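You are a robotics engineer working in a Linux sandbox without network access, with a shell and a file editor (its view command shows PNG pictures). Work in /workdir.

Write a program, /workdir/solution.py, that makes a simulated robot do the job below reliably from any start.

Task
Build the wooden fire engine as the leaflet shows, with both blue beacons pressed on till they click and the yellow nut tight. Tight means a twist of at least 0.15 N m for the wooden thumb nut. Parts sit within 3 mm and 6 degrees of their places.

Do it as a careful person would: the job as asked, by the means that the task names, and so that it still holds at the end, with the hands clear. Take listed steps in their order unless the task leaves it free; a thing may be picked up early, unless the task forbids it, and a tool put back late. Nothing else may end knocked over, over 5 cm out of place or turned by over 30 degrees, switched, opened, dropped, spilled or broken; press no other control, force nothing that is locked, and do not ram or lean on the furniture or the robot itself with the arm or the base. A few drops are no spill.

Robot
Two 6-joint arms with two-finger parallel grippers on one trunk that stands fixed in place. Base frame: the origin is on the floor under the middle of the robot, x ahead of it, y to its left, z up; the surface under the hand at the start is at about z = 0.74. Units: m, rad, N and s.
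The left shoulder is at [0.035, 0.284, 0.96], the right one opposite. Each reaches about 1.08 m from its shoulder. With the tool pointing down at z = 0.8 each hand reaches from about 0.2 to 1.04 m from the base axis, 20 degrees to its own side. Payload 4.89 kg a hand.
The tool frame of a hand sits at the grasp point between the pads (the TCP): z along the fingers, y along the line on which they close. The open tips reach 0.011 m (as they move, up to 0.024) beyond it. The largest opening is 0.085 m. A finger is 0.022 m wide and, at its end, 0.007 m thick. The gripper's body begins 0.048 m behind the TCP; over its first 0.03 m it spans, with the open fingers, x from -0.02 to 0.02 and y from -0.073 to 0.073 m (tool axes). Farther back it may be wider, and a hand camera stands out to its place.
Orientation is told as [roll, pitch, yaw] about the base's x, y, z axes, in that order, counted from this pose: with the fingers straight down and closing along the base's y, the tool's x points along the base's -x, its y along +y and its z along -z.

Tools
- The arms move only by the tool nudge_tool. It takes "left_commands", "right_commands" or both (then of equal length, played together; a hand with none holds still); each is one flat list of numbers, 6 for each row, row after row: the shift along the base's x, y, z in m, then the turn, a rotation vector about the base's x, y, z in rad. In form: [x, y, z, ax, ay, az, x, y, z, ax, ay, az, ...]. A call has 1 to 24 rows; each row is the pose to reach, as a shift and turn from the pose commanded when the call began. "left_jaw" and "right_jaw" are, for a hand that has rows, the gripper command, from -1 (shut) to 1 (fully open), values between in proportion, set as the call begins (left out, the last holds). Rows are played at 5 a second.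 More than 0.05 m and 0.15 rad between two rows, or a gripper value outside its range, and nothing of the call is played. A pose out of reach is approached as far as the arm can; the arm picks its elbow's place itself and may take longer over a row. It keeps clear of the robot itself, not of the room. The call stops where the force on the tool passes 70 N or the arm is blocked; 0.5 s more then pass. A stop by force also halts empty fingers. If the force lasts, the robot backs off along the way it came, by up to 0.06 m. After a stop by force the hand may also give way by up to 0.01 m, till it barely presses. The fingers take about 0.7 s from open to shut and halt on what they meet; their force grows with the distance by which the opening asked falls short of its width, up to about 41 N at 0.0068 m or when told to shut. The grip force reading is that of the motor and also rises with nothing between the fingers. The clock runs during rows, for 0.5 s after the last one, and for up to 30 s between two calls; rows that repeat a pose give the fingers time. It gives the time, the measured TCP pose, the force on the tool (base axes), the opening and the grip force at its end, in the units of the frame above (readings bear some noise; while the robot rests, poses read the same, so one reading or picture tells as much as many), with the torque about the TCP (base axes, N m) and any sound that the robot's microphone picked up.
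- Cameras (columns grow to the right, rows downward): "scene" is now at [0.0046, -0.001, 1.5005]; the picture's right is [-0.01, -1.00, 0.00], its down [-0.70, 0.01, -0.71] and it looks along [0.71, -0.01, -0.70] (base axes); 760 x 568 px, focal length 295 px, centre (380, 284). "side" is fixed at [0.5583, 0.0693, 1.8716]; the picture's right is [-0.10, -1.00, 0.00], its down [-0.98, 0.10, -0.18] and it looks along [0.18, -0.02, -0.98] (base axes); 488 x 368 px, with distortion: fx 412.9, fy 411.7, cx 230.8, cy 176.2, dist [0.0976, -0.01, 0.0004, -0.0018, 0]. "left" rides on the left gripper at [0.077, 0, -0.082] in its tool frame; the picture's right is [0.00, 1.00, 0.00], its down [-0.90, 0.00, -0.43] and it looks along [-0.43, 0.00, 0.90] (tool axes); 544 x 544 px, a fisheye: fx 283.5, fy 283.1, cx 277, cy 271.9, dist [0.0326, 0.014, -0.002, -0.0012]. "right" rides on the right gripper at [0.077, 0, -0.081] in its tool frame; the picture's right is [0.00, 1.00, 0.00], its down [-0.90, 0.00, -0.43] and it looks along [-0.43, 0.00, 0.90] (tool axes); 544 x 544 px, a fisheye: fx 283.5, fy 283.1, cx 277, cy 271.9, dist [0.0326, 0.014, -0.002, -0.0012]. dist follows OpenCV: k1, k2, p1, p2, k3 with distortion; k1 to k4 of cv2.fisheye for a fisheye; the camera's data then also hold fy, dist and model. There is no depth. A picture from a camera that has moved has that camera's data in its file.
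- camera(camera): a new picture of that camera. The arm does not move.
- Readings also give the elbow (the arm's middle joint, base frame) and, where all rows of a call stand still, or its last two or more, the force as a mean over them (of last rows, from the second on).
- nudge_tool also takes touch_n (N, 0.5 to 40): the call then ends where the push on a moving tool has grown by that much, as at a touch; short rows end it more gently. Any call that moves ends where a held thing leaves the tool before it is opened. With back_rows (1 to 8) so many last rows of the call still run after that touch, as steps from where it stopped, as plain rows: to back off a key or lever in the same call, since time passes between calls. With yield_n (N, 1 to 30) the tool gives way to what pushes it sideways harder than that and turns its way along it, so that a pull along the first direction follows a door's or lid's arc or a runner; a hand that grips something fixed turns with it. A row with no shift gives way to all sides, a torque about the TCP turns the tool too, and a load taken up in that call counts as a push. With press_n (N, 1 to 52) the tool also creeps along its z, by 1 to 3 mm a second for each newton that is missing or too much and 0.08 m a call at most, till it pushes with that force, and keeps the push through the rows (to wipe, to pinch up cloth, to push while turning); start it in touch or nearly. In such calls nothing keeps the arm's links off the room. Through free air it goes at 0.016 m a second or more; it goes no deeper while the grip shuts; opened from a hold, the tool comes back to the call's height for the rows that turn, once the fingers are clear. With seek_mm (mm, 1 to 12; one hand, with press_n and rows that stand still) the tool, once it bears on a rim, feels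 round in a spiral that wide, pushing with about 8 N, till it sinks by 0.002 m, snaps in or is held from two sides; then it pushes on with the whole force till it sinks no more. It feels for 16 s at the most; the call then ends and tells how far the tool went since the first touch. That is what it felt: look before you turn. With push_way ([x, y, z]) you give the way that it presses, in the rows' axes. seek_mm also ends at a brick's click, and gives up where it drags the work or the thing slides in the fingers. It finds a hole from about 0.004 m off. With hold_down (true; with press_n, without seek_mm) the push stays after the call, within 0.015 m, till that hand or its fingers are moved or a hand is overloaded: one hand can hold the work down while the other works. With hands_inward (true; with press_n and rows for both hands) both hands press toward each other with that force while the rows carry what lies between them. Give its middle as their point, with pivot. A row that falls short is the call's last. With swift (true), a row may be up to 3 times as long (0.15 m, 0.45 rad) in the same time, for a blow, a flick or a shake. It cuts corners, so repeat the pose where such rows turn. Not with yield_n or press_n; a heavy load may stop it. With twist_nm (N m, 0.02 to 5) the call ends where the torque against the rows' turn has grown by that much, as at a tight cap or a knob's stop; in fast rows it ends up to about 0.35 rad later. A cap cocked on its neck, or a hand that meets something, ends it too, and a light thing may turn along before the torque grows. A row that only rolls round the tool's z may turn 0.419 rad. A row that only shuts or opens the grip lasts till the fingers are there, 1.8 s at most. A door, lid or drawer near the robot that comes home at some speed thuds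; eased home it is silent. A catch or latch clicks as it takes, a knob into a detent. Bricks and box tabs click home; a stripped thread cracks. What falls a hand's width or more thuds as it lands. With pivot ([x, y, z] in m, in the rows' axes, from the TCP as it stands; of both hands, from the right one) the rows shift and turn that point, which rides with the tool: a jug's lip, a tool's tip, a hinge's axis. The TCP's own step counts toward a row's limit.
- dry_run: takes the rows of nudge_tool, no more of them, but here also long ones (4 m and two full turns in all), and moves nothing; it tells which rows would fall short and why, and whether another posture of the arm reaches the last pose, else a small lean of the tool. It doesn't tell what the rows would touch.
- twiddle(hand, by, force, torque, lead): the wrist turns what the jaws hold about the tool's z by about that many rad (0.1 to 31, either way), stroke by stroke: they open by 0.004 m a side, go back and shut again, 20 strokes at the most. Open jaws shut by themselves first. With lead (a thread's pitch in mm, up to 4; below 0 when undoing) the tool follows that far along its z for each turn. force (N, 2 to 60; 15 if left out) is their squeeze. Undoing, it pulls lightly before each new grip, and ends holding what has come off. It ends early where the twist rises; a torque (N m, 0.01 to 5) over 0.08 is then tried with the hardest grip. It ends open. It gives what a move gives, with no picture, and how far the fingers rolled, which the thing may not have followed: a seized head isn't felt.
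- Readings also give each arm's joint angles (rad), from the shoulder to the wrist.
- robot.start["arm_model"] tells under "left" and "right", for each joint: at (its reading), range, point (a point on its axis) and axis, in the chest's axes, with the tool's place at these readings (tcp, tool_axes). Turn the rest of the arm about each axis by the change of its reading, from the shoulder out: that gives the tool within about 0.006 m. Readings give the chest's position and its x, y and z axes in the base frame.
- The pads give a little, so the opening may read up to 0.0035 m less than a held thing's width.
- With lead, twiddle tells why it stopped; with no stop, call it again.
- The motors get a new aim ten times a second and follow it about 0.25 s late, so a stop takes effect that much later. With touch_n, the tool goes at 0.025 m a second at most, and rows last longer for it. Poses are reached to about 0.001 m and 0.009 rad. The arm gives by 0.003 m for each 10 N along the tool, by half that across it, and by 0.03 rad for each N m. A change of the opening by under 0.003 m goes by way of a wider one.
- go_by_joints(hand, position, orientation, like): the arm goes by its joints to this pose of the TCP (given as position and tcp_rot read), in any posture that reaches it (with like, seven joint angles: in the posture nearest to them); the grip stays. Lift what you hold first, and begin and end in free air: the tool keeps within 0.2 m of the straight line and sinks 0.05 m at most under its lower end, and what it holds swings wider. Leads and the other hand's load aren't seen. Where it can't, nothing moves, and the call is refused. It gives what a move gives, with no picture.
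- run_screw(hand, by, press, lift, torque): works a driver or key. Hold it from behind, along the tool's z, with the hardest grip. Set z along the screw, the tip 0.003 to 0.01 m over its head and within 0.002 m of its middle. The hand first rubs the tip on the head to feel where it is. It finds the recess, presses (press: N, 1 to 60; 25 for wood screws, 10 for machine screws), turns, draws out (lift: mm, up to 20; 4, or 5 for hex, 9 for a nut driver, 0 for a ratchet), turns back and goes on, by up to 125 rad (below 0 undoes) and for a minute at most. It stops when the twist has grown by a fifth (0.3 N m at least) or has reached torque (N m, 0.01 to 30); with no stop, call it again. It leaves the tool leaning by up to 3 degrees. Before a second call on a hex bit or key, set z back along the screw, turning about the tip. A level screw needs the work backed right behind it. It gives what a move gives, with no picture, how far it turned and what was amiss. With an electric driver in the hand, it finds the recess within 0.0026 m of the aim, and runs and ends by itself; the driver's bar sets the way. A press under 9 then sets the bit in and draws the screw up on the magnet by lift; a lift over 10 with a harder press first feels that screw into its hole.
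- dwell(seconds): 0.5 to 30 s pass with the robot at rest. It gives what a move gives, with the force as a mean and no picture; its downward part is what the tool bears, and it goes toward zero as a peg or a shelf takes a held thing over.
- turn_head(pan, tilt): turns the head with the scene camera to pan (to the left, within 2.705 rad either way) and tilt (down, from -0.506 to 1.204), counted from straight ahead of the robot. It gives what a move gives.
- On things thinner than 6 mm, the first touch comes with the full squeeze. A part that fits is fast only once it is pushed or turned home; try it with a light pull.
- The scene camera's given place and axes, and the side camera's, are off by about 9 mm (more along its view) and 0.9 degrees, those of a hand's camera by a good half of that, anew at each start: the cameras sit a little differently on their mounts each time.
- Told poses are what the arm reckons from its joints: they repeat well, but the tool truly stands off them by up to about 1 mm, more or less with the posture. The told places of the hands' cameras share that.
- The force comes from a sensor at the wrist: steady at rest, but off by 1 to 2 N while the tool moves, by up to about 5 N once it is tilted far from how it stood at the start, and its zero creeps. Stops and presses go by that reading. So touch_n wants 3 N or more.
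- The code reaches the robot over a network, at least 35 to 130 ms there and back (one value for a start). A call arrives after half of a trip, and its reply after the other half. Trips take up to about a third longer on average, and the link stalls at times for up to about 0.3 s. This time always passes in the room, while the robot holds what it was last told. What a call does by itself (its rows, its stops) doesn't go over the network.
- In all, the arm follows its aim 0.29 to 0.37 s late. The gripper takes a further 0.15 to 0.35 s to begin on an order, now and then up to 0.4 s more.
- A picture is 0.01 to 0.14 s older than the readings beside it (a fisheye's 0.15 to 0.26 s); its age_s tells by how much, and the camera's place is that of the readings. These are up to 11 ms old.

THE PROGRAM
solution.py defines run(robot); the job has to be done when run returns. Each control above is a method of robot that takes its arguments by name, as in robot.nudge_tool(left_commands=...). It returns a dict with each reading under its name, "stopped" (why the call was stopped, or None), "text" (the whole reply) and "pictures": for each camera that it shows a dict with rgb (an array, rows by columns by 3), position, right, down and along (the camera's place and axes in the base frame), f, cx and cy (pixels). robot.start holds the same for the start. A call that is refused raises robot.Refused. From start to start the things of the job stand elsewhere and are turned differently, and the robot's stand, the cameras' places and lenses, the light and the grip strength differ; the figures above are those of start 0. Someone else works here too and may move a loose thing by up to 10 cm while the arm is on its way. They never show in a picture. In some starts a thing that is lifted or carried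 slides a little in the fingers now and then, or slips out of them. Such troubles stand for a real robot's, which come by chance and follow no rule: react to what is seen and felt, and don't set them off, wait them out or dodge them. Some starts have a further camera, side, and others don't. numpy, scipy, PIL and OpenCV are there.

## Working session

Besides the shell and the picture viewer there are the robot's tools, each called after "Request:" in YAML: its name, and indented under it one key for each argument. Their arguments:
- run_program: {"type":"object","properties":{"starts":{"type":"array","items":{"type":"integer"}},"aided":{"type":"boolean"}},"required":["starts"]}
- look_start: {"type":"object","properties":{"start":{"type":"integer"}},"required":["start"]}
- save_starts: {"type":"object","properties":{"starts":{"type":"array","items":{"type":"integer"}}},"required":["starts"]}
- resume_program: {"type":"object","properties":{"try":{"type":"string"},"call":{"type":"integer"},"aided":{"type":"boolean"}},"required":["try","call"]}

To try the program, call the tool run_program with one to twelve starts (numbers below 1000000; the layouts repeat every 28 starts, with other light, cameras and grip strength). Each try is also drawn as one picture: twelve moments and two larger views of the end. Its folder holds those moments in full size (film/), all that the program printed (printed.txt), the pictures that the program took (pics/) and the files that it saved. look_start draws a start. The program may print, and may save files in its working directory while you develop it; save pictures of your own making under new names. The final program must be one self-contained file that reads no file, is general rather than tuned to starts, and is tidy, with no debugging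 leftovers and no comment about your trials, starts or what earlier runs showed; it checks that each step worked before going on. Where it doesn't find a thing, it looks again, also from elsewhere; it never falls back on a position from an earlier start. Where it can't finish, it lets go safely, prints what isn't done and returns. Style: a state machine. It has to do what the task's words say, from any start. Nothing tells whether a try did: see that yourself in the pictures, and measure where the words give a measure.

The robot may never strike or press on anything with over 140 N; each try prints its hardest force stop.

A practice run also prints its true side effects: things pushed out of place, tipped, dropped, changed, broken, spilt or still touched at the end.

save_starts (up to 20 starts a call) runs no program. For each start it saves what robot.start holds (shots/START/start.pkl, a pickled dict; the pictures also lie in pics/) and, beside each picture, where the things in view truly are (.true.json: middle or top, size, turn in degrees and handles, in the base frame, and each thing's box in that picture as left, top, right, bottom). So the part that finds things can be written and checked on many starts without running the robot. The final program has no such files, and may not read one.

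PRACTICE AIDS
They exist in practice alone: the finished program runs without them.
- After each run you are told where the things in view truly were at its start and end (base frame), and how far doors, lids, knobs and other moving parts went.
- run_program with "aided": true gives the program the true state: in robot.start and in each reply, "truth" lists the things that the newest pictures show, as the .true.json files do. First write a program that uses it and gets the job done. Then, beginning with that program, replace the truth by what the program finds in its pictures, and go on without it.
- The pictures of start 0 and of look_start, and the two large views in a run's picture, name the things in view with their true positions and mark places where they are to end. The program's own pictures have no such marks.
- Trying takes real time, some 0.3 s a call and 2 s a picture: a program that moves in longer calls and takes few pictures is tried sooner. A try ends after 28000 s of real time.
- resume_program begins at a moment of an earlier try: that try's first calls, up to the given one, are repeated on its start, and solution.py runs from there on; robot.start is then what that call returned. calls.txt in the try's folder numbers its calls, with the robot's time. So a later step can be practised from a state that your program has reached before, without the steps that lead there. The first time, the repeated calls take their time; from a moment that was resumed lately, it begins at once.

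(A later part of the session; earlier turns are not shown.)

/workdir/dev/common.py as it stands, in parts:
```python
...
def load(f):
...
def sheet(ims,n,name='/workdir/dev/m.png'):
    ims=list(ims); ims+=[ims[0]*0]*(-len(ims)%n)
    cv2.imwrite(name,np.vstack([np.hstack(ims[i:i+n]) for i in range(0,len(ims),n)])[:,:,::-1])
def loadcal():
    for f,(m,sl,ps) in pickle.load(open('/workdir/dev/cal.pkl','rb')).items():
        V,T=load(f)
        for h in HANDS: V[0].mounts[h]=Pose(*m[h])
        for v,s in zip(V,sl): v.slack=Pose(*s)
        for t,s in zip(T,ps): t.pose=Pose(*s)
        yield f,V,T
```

View /workdir/start0/pics/000_scene.png

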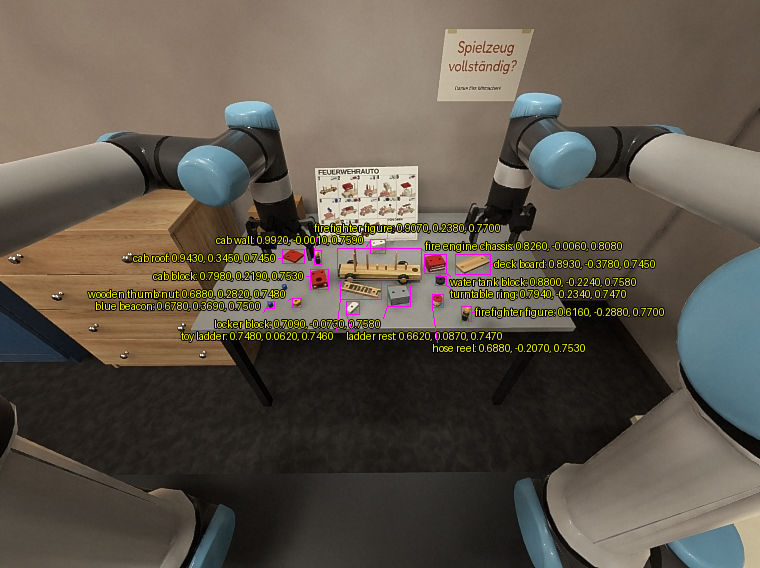

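View /workdir/dev/lay.png

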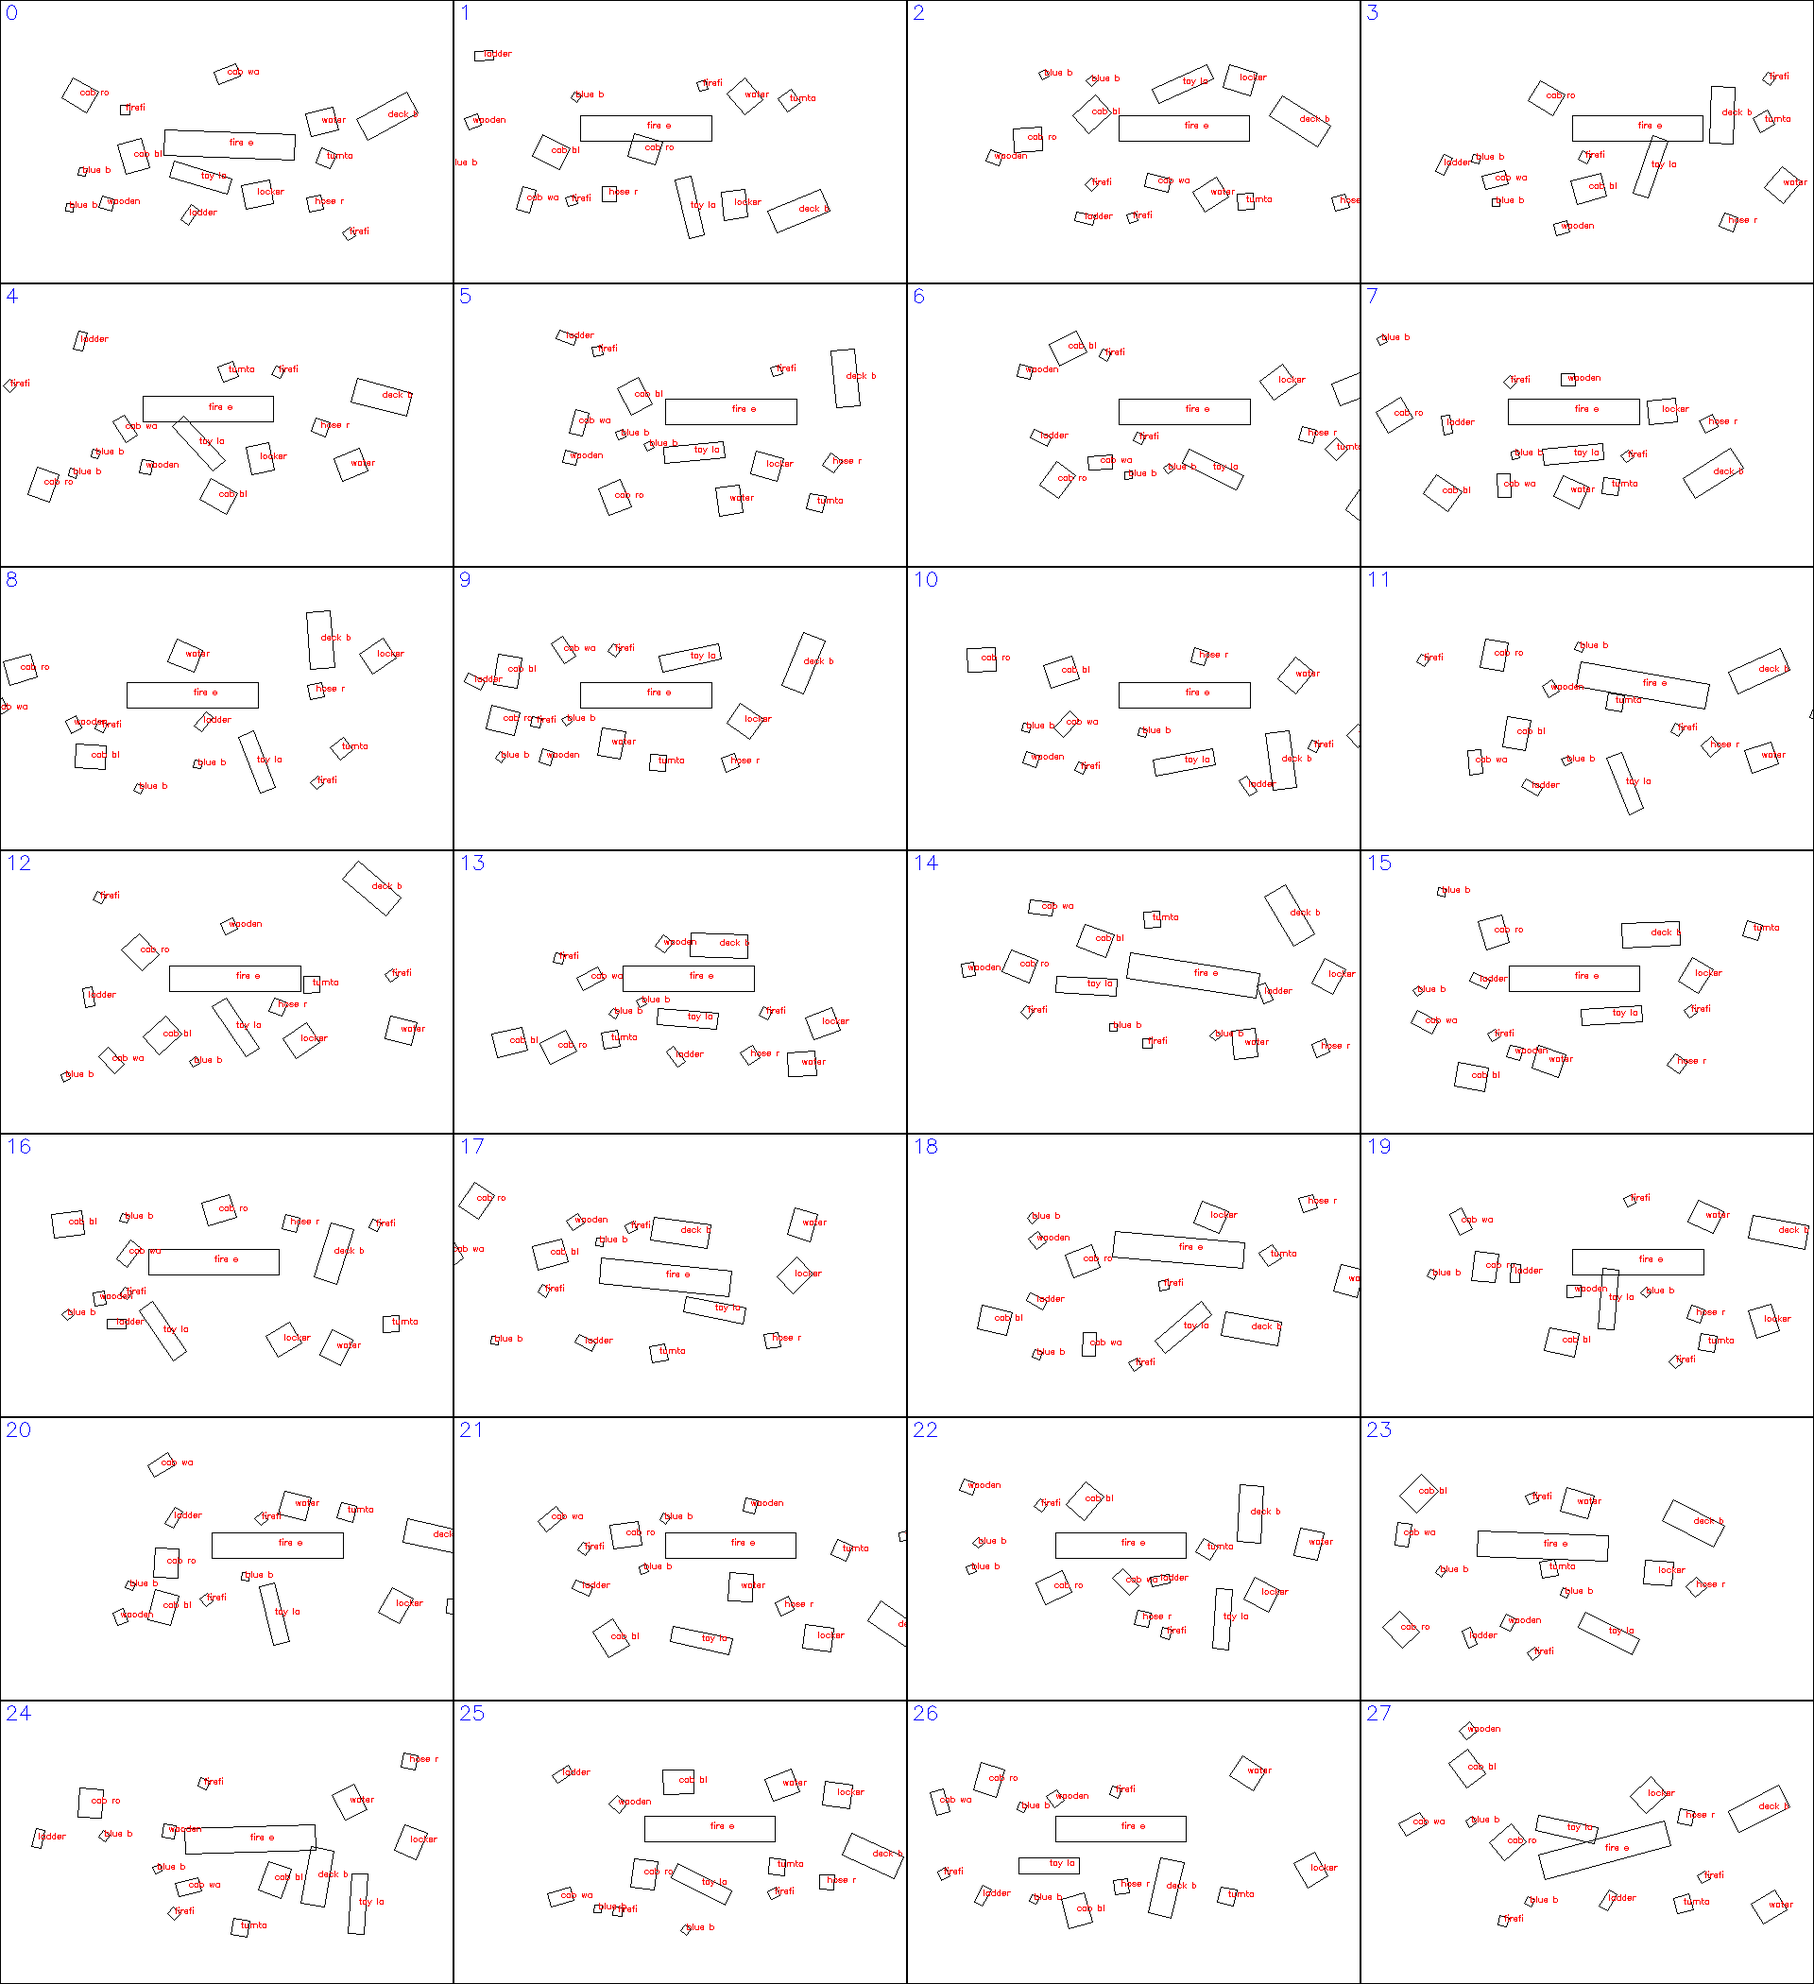

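```bash
cd /workdir && cat dev/layouts.py dev/cam.py; ls shots/0 shots/0/pics; cat shots/0/pics/000_scene.true.json | head -c 2500
```

```text
import json,pickle,numpy as np
import cv2
ims=[]
for s in range(28):
    T={}
    for c in ['scene','side','left','right']:
        try: d=json.load(open(f'shots/{s}/pics/000_{c}.true.json'))
        except: continue
        for t in d['things']: T[(t['name'],tuple(t['centre']))]=t
    st=pickle.load(open(f'shots/{s}/start.pkl','rb'))
    ch=[t for t in T.values() if 'chassis' in t['name']][0]
    C=np.array([t['centre'] for t in T.values()])
    print(s,len(T),ch['centre'],ch['yaw'],ch['size'],ch['foot_top_z'],'x',C[:,0].min(),C[:,0].max(),'y',C[:,1].min(),C[:,1].max(),'tilt',max(t['tilt'] for t in T.values()),st['chest position'],st['left_position'],st['right_position'],st['head pan, tilt'], set(t['foot_top_z'][0] for t in T.values()))
    im=np.full((300,480,3),255,np.uint8)
    for t in T.values():
        a=np.radians(t['yaw']);R=np.array([[np.cos(a),-np.sin(a)],[np.sin(a),np.cos(a)]])
        P=np.array([[1,1],[1,-1],[-1,-1],[-1,1]])*np.array(t['size'][:2])/2@R.T+t['centre'][:2]
        f=lambda P:np.c_[240-P[:,1]*450,300-(P[:,0]-0.5)*450].astype(np.int32)
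        cv2.polylines(im,[f(P)],True,(0,0,0))
        cv2.putText(im,t['name'][:6],tuple(f(np.array([t['centre'][:2]]))[0].tolist()),0,0.3,(0,0,255))
    cv2.putText(im,str(s),(5,20),0,0.7,(255,0,0));cv2.rectangle(im,(0,0),(479,299),(0,0,0))
    ims.append(im)
cv2.imwrite('dev/lay.png',np.vstack([np.hstack(ims[i*4:i*4+4]) for i in range(7)]))
sz={}
for s in range(28):
    d=json.load(open(f'shots/{s}/pics/000_side.true.json'))
    for t in d['things']: sz.setdefault(t['name'],set()).add(tuple(t['size']))
print(sz)
import numpy as np,cv2,pickle
def proj(pic,P):
    Q=(np.asarray(P,float)-pic['position'])@np.array([pic['right'],pic['down'],pic['along']]).T
    r=np.hypot(Q[...,0],Q[...,1])+1e-12; th=np.arctan2(r,Q[...,2]); k=pic['dist']; t2=th*th
    d=th*(1+t2*(k[0]+t2*(k[1]+t2*(k[2]+t2*k[3]))))/r
    return np.stack([pic['cx']+pic['f']*Q[...,0]*d,pic['cy']+pic['fy']*Q[...,1]*d],-1)
def ray(pic,uv):
    uv=np.asarray(uv,float); x=(uv[...,0]-pic['cx'])/pic['f']; y=(uv[...,1]-pic['cy'])/pic['fy']; d=np.hypot(x,y)+1e-12; th=d.copy(); k=pic['dist']
    for _ in range(12):
        t2=th*th; th=d/(1+t2*(k[0]+t2*(k[1]+t2*(k[2]+t2*k[3]))))
    Q=np.stack([x/d*np.sin(th),y/d*np.sin(th),np.cos(th)],-1)
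    return Q@np.array([pic['right'],pic['down'],pic['along']])
def rect(pic,o,ex,ey,w,h,res):
    X,Y=np.meshgrid((np.arange(int(w/res))+.5)*res-w/2,(np.arange(int(h/res))+.5)*res-h/2)
    uv=proj(pic,np.array(o)+X[...,None]*np.array(ex)+Y[...,None]*np.array(ey)).astype(np.float32)
    return cv2.remap(pic['rgb'],uv[...,0],uv[...,1],cv2.INTER_CUBIC)
def save(n,im): cv2.imwrite(n,np.ascontiguousarray(im[:,:,::-1]))
shots/0:
pics
start.pkl

shots/0/pics:
000_left.json
000_left.png
000_left.true.json
000_right.json
000_right.png
000_right.true.json
000_scene.json
000_scene.png
000_scene.true.json
000_side.json
000_side.png
000_side.true.json
{"time_s": 0.0, "things": [{"name": "fire engine chassis", "centre": [0.826, -0.006, 0.808], "size": [0.307, 0.06, 0.105], "yaw": -92.0, "tilt": 0, "foot_top_z": [0.756, 0.861], "box": [337, 248, 421, 279]}, {"name": "cab block", "centre": [0.798, 0.219, 0.753], "size": [0.072, 0.056, 0.026], "yaw": 16.0, "tilt": 0, "foot_top_z": [0.74, 0.766], "box": [310, 269, 328, 289]}, {"name": "cab wall", "centre": [0.992, -0.001, 0.759], "size": [0.032, 0.056, 0.038], "yaw": 22.0, "tilt": 0, "foot_top_z": [0.74, 0.778], "box": [370, 239, 385, 253]}, {"name": "cab roof", "centre": [0.943, 0.345, 0.745], "size": [0.068, 0.056, 0.011], "yaw": 60.0, "tilt": 0, "foot_top_z": [0.74, 0.751], "box": [282, 249, 304, 263]}, {"name": "firefighter figure", "centre": [0.907, 0.238, 0.77], "size": [0.022, 0.022, 0.061], "yaw": -180.0, "tilt": 0, "foot_top_z": [0.74, 0.801], "box": [314, 250, 321, 264]}, {"name": "firefighter figure", "centre": [0.616, -0.288, 0.77], "size": [0.022, 0.022, 0.061], "yaw": -145.0, "tilt": 0, "foot_top_z": [0.74, 0.801], "box": [461, 306, 471, 321]}, {"name": "water tank block", "centre": [0.88, -0.224, 0.758], "size": [0.066, 0.056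, 0.036], "yaw": 104.0, "tilt": 0, "foot_top_z": [0.74, 0.776], "box": [424, 254, 446, 273]}, {"name": "locker block", "centre": [0.709, -0.073, 0.758], "size": [0.066, 0.056, 0.036], "yaw": 101.0, "tilt": 0, "foot_top_z": [0.74, 0.776], "box": [387, 285, 410, 306]}, {"name": "deck board", "centre": [0.893, -0.378, 0.745], "size": [0.134, 0.056, 0.01], "yaw": 119.0, "tilt": 0, "foot_top_z": [0.74, 0.75], "box": [455, 254, 490, 274]}, {"name": "ladder rest", "centre": [0.662, 0.087, 0.747], "size": [0.022, 0.044, 0.014], "yaw": 54.0, "tilt": 0, "foot_top_z": [0.74, 0.754], "box": [346, 301, 359, 314]}, {"name": "turntable ring", "centre": [0.794, -0.234, 0.747], "size": [0.038, 0.038, 0.014], "yaw": 156.0, "tilt": 0, "foot_top_z": [0.74, 0.754], "box": [435, 276, 446, 285]}, {"name": "toy ladder", "centre": [0.748, 0.062, 0.746], "size": [0.142, 0.038, 0.012], "yaw": -107.0, "tilt": 0, "foot_top_z": [0.74, 0.752], "box": [340, 281, 381, 299]}, {"name": "hose reel", "centre": [0.688, -0.207, 0.753], "size": [0.034, 0.034, 0.026], "yaw": -169.0, "tilt": 0, "foot_top_z": [0.74, 0.766], "box": [432, 294, 443, 307]}, {"name": "blue beacon", "centre": [0.762, 0.339, 0.75], "size": [0.018, 0.018, 0.021], "yaw": 82.0, "tilt": 0, "foot_top_z": [0.74, 0.761]}, {"name": "blue beacon", "centre": [0.678, 0.369, 0.75], "size": [0.018, 0.
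```

```bash
cd /workdir && cut -c1-220 runs/003_start0/printed.txt | head -50; echo ....; cut -c1-200 runs/005_start3/printed.txt | head -50; cat dev/e2.py; head -20 runs/005_start3/calls.txt
```

```text
/workdir/runs/003_start0 ['.link', 'solution.py', 'printed.txt', 'pics'] 2
2.5 left aim [0.85 0.2  1.09] got [0.8494, 0.2004, 1.0898] [0.0, -0.557, 0.002] F [-1.4, -0.1, 0.5] T [0.02, -0.11, 0.05] w 0.0853 0.1 None []
clock: 2.5
left_position: [0.8494, 0.2004, 1.0898]
left_tcp_rot: [0.0, -0.557, 0.002]
left_contact_force: [-1.4, -0.1, 0.5]
left_ft_torque: [0.02, -0.11, 0.05]
left_width: 0.0853
left_gripper_force: 0.1
left_joint angles: [0.127, 0.532, 0.0, 1.253, 2.339, 1.639, 0.108]
left_elbow: [0.2729, 0.3861, 1.3259]
right_position: [0.577, -0.278, 1.0894]
right_tcp_rot: [0.0, -0.002, 0.004]
right_contact_force: [-0.7, 0.4, 0.3]
right_ft_torque: [-0.06, -0.07, 0.0]
right_width: 0.0853
right_gripper_force: 0.0
right_joint angles: [0.016, 0.072, 0.0, 1.634, 1.707, 1.571, 0.012]
right_elbow: [0.09, -0.4129, 1.384]
left joints allow a turn about the tool's z of: [3.142, -2.793]
chest position: [-0.0001, -0.0002, 0.96]
chest axes: [[1.0, -0.0001, 0.0], [0.0001, 1.0, 0.0], [0.0, 0.0, 1.0]]
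head pan, tilt: [-0.01, 0.78]
dict_keys(['stopped', 'text', 'clock', 'left_position', 'left_tcp_rot', 'left_contact_force', 'left_ft_torque', 'left_width', 'left_gripper_force', 'left_joint angles', 'left_elbow', 'right_position', 'right_tcp_rot', 'r
4.5 left aim [1.129  0.205  0.9852] got [1.0474, 0.2046, 1.0148] [-0.002, -0.56, 0.001] F [-1.7, -0.9, 1.0] T [0.11, -0.12, 0.09] w 0.0853 0.0 None []
taken dict_keys(['stopped', 'text', 'taken', 'truth', 'pictures'])
5.6 left aim [1.129  0.125  0.9852] got [1.0454, 0.194, 1.0141] [-0.002, -0.564, 0.0] F [-1.6, -0.8, 0.9] T [0.1, -0.09, 0.09] w 0.0853 0.1 None []
6.6 left aim [1.129  0.045  0.9852] got [1.0442, 0.1848, 1.0141] [-0.004, -0.568, 0.0] F [-1.5, -0.5, 0.7] T [0.06, -0.12, 0.07] w 0.0853 0.0 None []
7.7 left aim [ 1.129  -0.035   0.9852] got [1.0429, 0.1752, 1.0139] [-0.004, -0.576, 0.0] F [-1.7, -0.5, 1.2] T [0.07, -0.1, 0.09] w 0.0853 0.0 None []
8.8 left aim [ 1.129  -0.115   0.9852] got [1.0404, 0.166, 1.0127] [-0.004, -0.576, 0.0] F [-1.6, -0.4, 0.4] T [0.05, -0.14, 0.05] w 0.0853 0.1 None []
11.7 left aim [1.0858 0.205  0.918 ] got [0.9978, 0.4859, 0.9457] [-0.005, -0.576, 0.002] F [-1.6, -0.5, 0.9] T [0.06, -0.12, 0.1] w 0.0853 0.0 None []
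13.3 left aim [1.0858 0.125  0.918 ] got [0.9978, 0.4057, 0.9456] [-0.005, -0.576, 0.0] F [-1.5, -0.6, 0.7] T [0.06, -0.11, 0.08] w 0.0853 0.0 None []
14.9 left aim [1.0858 0.045  0.918 ] got [0.998, 0.3257, 0.9456] [-0.005, -0.576, 0.0] F [-1.9, -0.5, 1.0] T [0.08, -0.14, 0.08] w 0.0853 0.1 None []
16.6 left aim [ 1.0858 -0.035   0.918 ] got [0.9977, 0.246, 0.946] [-0.005, -0.576, 0.002] F [-1.3, -1.0, 0.9] T [0.13, -0.09, 0.1] w 0.0853 0.1 None []
18.3 left aim [ 1.0858 -0.115   0.918 ] got [0.9975, 0.1657, 0.9458] [-0.004, -0.576, 0.0] F [-1.5, -0.6, 1.3] T [0.07, -0.08, 0.08] w 0.0853 0.0 None []
21.1 left aim [1.0426 0.205  0.8508] got [0.9542, 0.4865, 0.8787] [-0.005, -0.578, 0.0] F [-1.2, -0.8, 0.6] T [0.12, -0.09, 0.09] w 0.0853 0.1 None []
22.7 left aim [1.0426 0.125  0.8508] got [0.9545, 0.4055, 0.8785] [-0.005, -0.576, 0.0] F [-1.5, -0.7, 1.1] T [0.07, -0.06, 0.09] w 0.0853 0.0 None []
24.5 left aim [1.0426 0.045  0.8508] got [0.9541, 0.3258, 0.8789] [-0.005, -0.576, 0.0] F [-1.2, -0.6, 0.5] T [0.11, -0.08, 0.1] w 0.0853 0.0 None []
26.1 left aim [ 1.0426 -0.035   0.8508] got [0.9545, 0.2459, 0.8783] [-0.004, -0.576, 0.0] F [-1.8, -0.5, 0.8] T [0.09, -0.16, 0.06] w 0.0853 0.0 None []
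27.8 left aim [ 1.0426 -0.115   0.8508] got [0.9541, 0.1659, 0.8789] [-0.004, -0.576, 0.002] F [-1.7, -0.5, 1.0] T [0.09, -0.11, 0.08] w 0.0853 0.0 None []
30.4 left aim [0.85 0.1  0.98] got [0.7618, 0.3808, 1.0078] [-0.007, -0.023, 0.005] F [-0.2, -0.3, -0.3] T [0.04, -0.03, 0.02] w 0.0853 0.0 None []
32.1 left aim [0.78 0.1  0.89] got [0.6919, 0.3805, 0.9181] [-0.007, -0.021, 0.005] F [0.2, -0.1, 0.3] T [0.04, 0.03, 0.01] w 0.0853 0.1 None []
33.8 left aim [0.86 0.1  0.89] got [0.772, 0.3807, 0.9179] [-0.005, -0.021, 0.005] F [-0.6, -0.2, 0.0] T [0.02, -0.08, 0.02] w 0.0853 0.1 None []
35.6 left aim [0.78 0.   0.89] got [0.6916, 0.281, 0.9178] [-0.005, -0.021, 0.005] F [-0.2, -0.3, 0.0] T [0.05, -0.02, 0.03] w 0.0853 0.0 None []
37.2 left aim [0.86 0.   0.89] got [0.7719, 0.2811, 0.9177] [-0.005, -0.021, 0.005] F [-0.2, -0.2, -0.5] T [0.02, -0.04, 0.02] w 0.0853 0.0 None []
39.1 left aim [ 0.78 -0.1   0.89] got [0.6918, 0.1809, 0.9176] [-0.005, -0.021, 0.005] F [-0.3, -0.1, -0.1] T [0.02, -0.04, 0.0] w 0.0853 0.0 None []
40.7 left aim [ 0.86 -0.1   0.89] got [0.7718, 0.1812, 0.9178] [-0.005, -0.021, 0.005] F [0.0, -0.2, -0.3] T [0.02, -0.02, 0.02] w 0.0853 0.0 None []
....
6.0 right err [ 0.3  0.1 -0.3] [ 2. -2. -1.] F [-1.4, 0.8, 1.6] T [-0.21, -0.14, -0.14] w 0.085 0.1 None
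7.9 left err [-0.1  0.1 -0.3] [0. 0. 0.] F [-0.1, 0.0, 0.3] T [0.01, -0.03, -0.02] w 0.085 0.0 None
12.3 left err [0.  0.  0.2] [ 0.  2. -4.] F [-0.2, -0.2, 0.1] T [0.04, -0.04, -0.02] w 0.085 0.1 None
14.4 left err [ 0.1 -0.1  0.2] [-0.  2.  5.] F [0.1, 0.2, 0.1] T [-0.02, 0.01, 0.0] w 0.0644 0.1 None
16.4 left err [-0.2  0.1 -0.1] [-0. -4. -2.] F [0.2, 0.1, -0.1] T [-0.02, 0.01, 0.01] w 0.0425 0.1 None
18.5 left err [-0.2  0.1 -0.2] [-0. -4. -2.] F [0.1, 0.0, 0.2] T [-0.01, 0.01, 0.0] w 0.0211 0.0 None
20.5 left err [ 0.8 -0.1 -0.1] [ 0.  5. -2.] F [0.0, 0.0, 0.4] T [-0.01, 0.0, -0.03] w 0.0 26.4 None
28.2 left err [-0.4 -0.1 -0.2] [-1.  2.  2.] F [0.2, 0.0, 0.3] T [0.01, 0.02, -0.01] w 0.085 0.0 None
39.6 left err [ 0.2  0.2 -0.5] [-0.  3.  4.] F [-0.1, 0.2, -0.1] T [-0.01, -0.03, -0.01] w 0.085 0.1 None
[0, 0, 0, 0, 0, 0] [ 0.  -0.1  0.2] [ 0. -1. -0.] 1.1
[0.3, 0, 0, 0, 0, 0] [0. 0. 0.] [0. 0. 0.] 1.1
[0.3, 0, 0, 0, 0, 0] [0. 0. 0.] [0. 0. 0.] 1.1
[0.3, 0, 0, 0, 0, 0] [ 1.2 -0.2  0. ] [0. 0. 0.] 1.1
[-0.3, 0, 0, 0, 0, 0] [-1.2  0.2  0. ] [0. 0. 0.] 1.1
[-0.3, 0, 0, 0, 0, 0] [0. 0. 0.] [0. 0. 0.] 1.1
[-1, 0, 0, 0, 0, 0] [-0.8  0.   0.1] [0. 0. 0.] 1.1
[0, 0.3, 0, 0, 0, 0] [ 0.   0.  -0.1] [0. 0. 0.] 1.1
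[0, 0.3, 0, 0, 0, 0] [0. 0. 0.] [0. 0. 0.] 1.1
[0, 0.3, 0, 0, 0, 0] [0.2 1.  0.1] [0. 0. 0.] 1.1
[0, 1, 0, 0, 0, 0] [0. 1. 0.] [0. 0. 0.] 1.1
[0, -1, 0, 0, 0, 0] [-0.2 -1.2 -0.3] [0. 0. 0.] 1.1
[0, -1, 0, 0, 0, 0] [ 0.  -0.8  0.2] [0. 0. 0.] 1.1
[0, 0, -3, 0, 0, 0] [-0.4 -0.1 -2.5] [0. 0. 0.] 1.1
[0, 0, -10, 0, 0, 0] [  0.2   0.  -10.5] [0. 0. 0.] 1.0
[0, 0, 10, 0, 0, 0] [ 0.1  0.2 10.4] [0. 0. 0.] 1.1
[0, 0, -10, 0, 0, 0] [ -0.2  -0.2 -10.6] [0. 0. 0.] 1.1
[0, 0, 0, 0, 0, 5] [0.1 0.1 0.1] [0. 0. 0.] 1.1
[0, 0, 0, 0, 0, -5] [0. 0. 0.] [0. 0. 0.] 1.1
[0, 0, 0, 0, 0, -5] [ 0.  -0.1  0. ] [ -0.  -1. -10.] 1.1
[0, 0, 0, 0, 0, -10] [0. 0. 0.] [-0.  0. -9.] 1.1
[0, 0, 0, 5, 0, 0] [0. 0. 0.] [8. 1. 2.] 1.1
[0, 0, 0, 10, 0, 0] [ 0.  -0.2  0.1] [ 9. -2. -2.] 1.1
[0, 0, 0, -10, 0, 0] [0.  0.1 0. ] [-8.  2.  0.] 1.1
[0, 0, 0, 0, 10, 0] [0.1 0.  0.1] [1. 9. 0.] 1.1
[0, 0, 0, 0, -10, 0] [-0.1  0.  -0.1] [-1. -9. -0.] 1.1
[0, 0, -20, 0, 0, 0] [  0.2  -0.2 -20.1] [0. 0. 0.] 1.7
42.92950677871704
def run(robot):
    b=Bot(robot); t=time.time()
    b.go('left',[0.65,0.12,1.0],ori())
    R=compose([1.05,0],np.pi/2)
    b.go('right',np.array([0.65,-0.16,1.05])-R@CAM,R,verbose=True)
    for yaw,jaw in((0,1),(np.pi/2,1),(np.pi/2,0.5),(np.pi/2,0),(np.pi/2,-0.5),(np.pi/2,-1),(-np.pi/2,1)):
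        b.go('left',[0.65,0.12,1.0],ori(0,0,yaw),jaw=jaw,hold=5,verbose=True); b.look('right','grip'); b.look('left','own')
    b.go('right',[0.6,-0.35,1.05],ori())
    b.go('left',[0.85,0.1,0.92],ori(0,0,1.57),verbose=True)
    def raw(d,hold=1,**kw):
        p0,Ra=b.pose('left'); c=b.last['clock']
        b.last=robot.nudge_tool(left_commands=[float(x)/1000 for x in d]*(1+hold),**kw)
        p1,Rb=b.pose('left'); print(d,np.round((p1-p0)*1000,1),np.round(Rot.from_matrix(Rb@Ra.T).as_rotvec()*1000),round(b.last['clock']-c,1))
    for d in ([0,0,0,0,0,0],[.3,0,0,0,0,0],[.3,0,0,0,0,0],[.3,0,0,0,0,0],[-.3,0,0,0,0,0],[-.3,0,0,0,0,0],[-1,0,0,0,0,0],[0,.3,0,0,0,0],[0,.3,0,0,0,0],[0,.3,0,0,0,0],[0,1,0,0,0,0],[0,-1,0,0,0,0],[0,-1,0,0,0,0],[0,0,-3,0,0,0],[0,0,-10,0,0,0],[0,0,10,0,0,0],[0,0,-10,0,0,0],[0,0,0,0,0,5],[0,0,0,0,0,-5],[0,0,0,0,0,-5],[0,0,0,0,0,-10],[0,0,0,5,0,0],[0,0,0,10,0,0],[0,0,0,-10,0,0],[0,0,0,0,10,0],[0,0,0,0,-10,0]):
        raw(d)
    raw([0,0,-20,0,0,0],touch_n=4)
    print(time.time()-t)
    b.save()
1 1.7 s nudge_tool
2 6.0 s nudge_tool
3 7.9 s nudge_tool
4 8.0 s camera
5 8.0 s camera
6 12.3 s nudge_tool
7 12.4 s camera
8 12.5 s camera
9 14.4 s nudge_tool
10 14.4 s camera
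11 14.5 s camera
12 16.4 s nudge_tool
13 16.5 s camera
14 16.6 s camera
15 18.5 s nudge_tool
16 18.5 s camera
17 18.6 s camera
18 20.5 s nudge_tool
19 20.6 s camera
20 20.6 s camera
```

```bash
cd /workdir && export OMP_NUM_THREADS=1 && cat > dev/t.py <<'E'
from common import *
ims=[]
for s in range(28):
    st=pickle.load(open(f'shots/{s}/start.pkl','rb')); im=st['pictures']['scene']['rgb']
    ims.append(im[140:350,170:610])
print({k:v for k,v in st['pictures']['scene'].items() if k!='rgb'})
sheet(ims,4)
f,V,T=next(loadcal()); sheet([V[i].rgb for i in (1,3,4,5,13,14)],3,'/workdir/dev/m2.png')
E
python dev/t.py
```

```text
{'position': array([ 0.01, -0.01,  1.51]), 'right': array([-0.06, -1.  ,  0.  ]), 'down': array([-0.66,  0.04, -0.75]), 'along': array([ 0.75, -0.04, -0.66]), 'f': 285.7, 'cx': 380.0, 'cy': 284.0, 'age_s': 0.022}
```

View /workdir/dev/m.png

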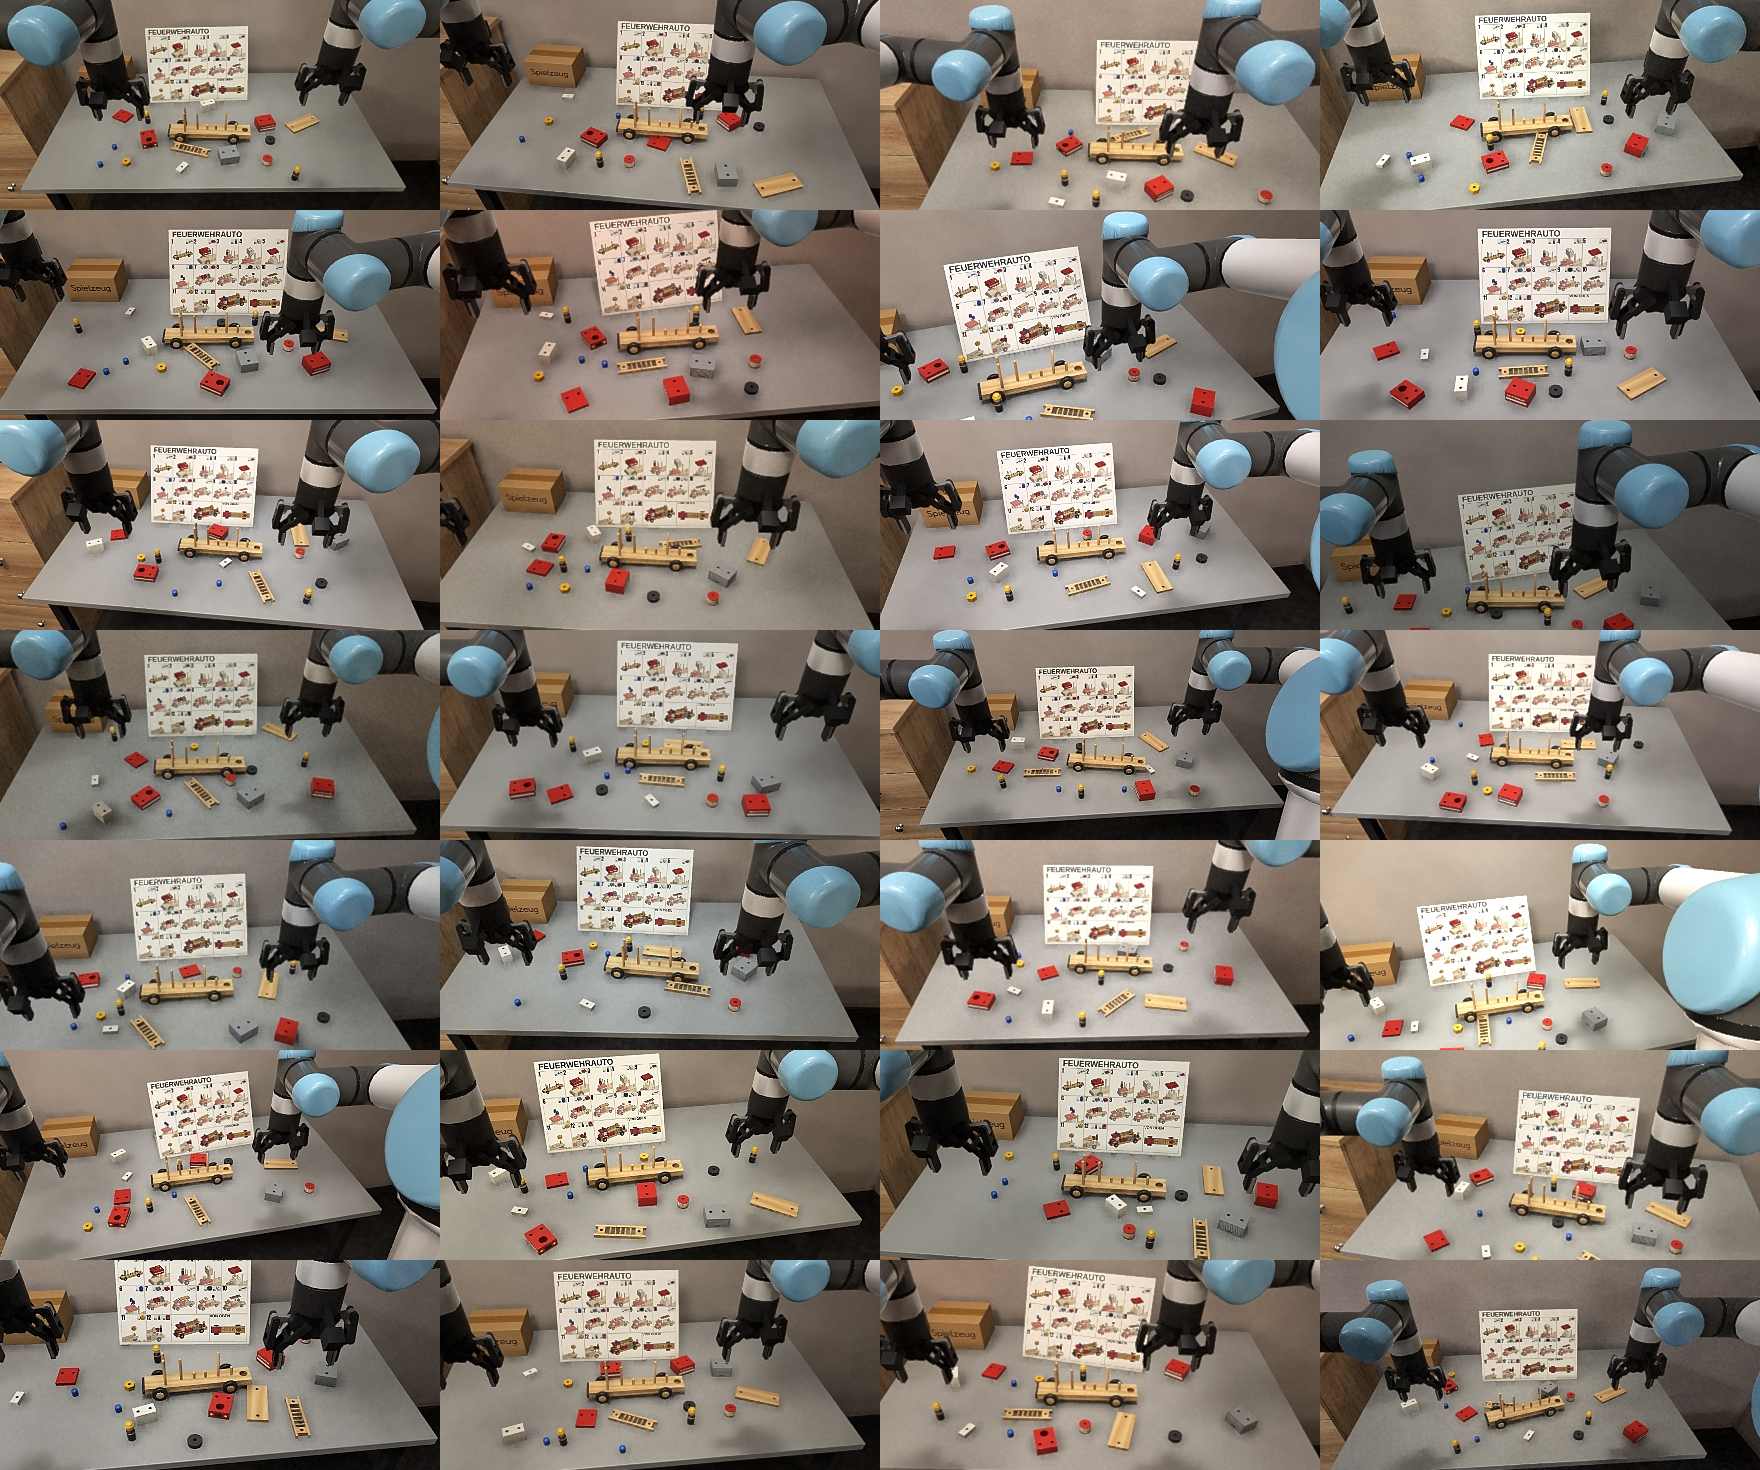

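View /workdir/dev/m2.png

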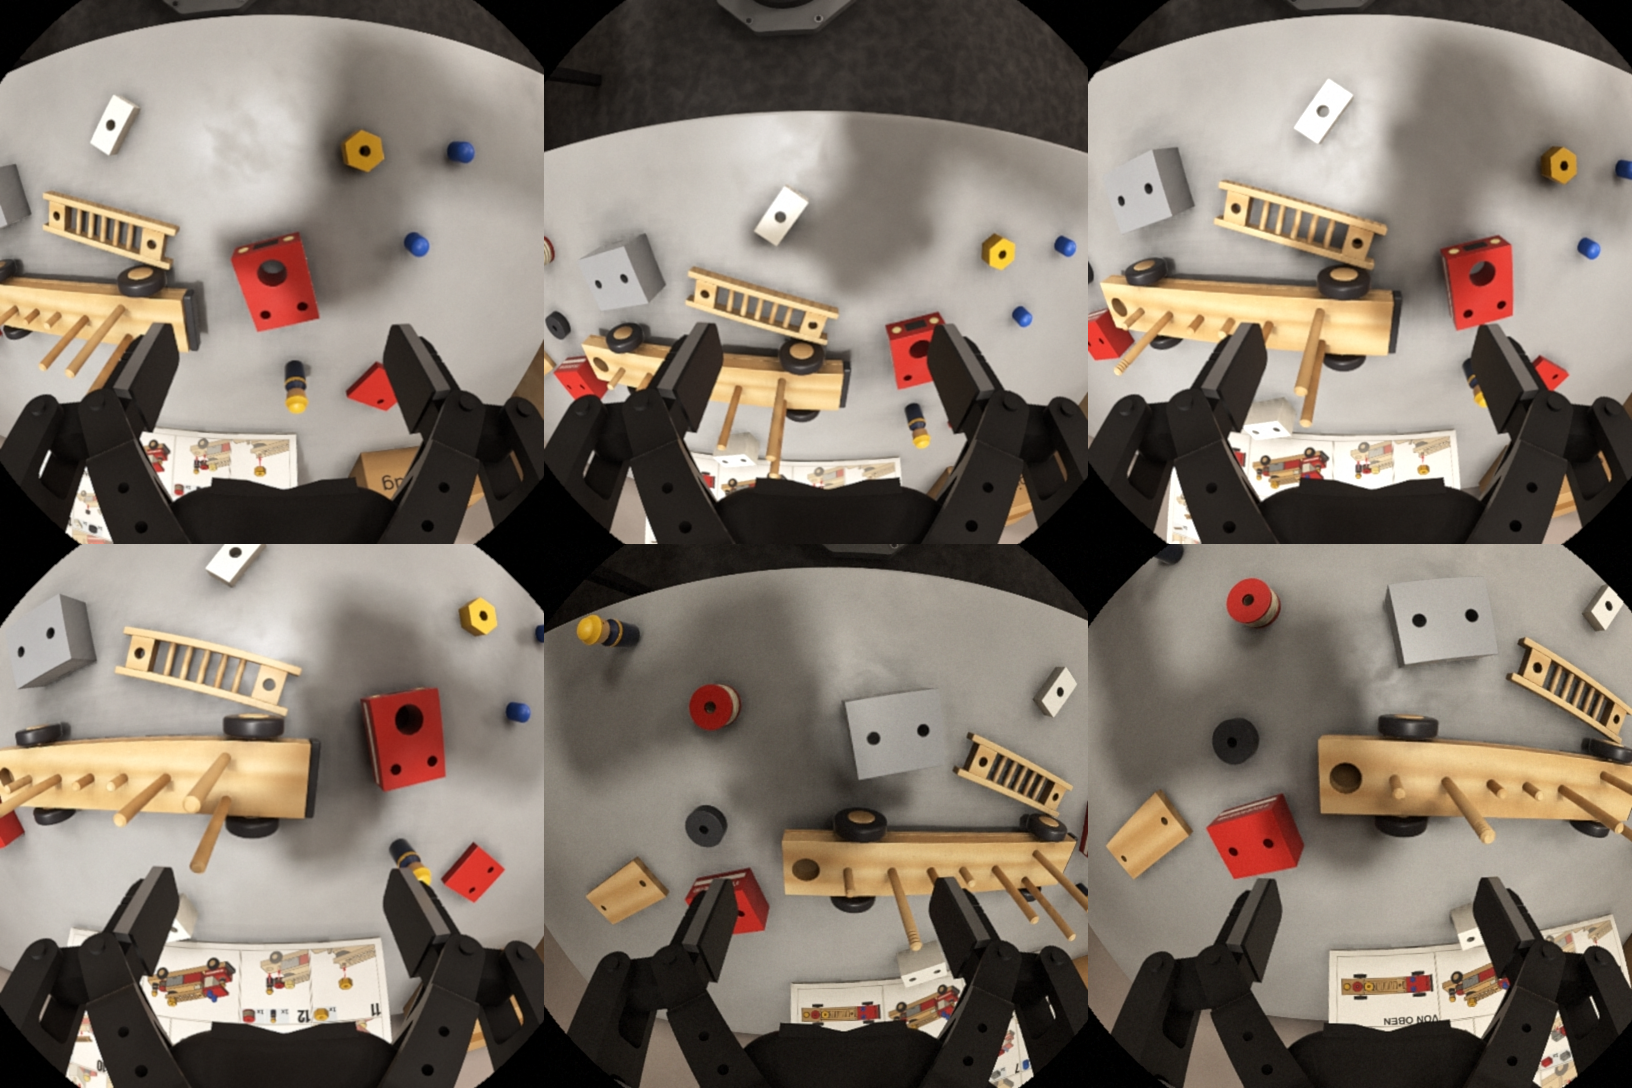

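```bash
cd /workdir && export OMP_NUM_THREADS=1 && cat > dev/t.py <<'E'
from common import *
L=[x for x in loadcal() if 'start29' in x[0]]
f,V,T=L[0]
sheet([cv2.resize(V[i].rgb,None,fx=1.5,fy=1.5) for i in (4,5,13,14)],2)
E
python dev/t.py
```

```text
(no output)
```

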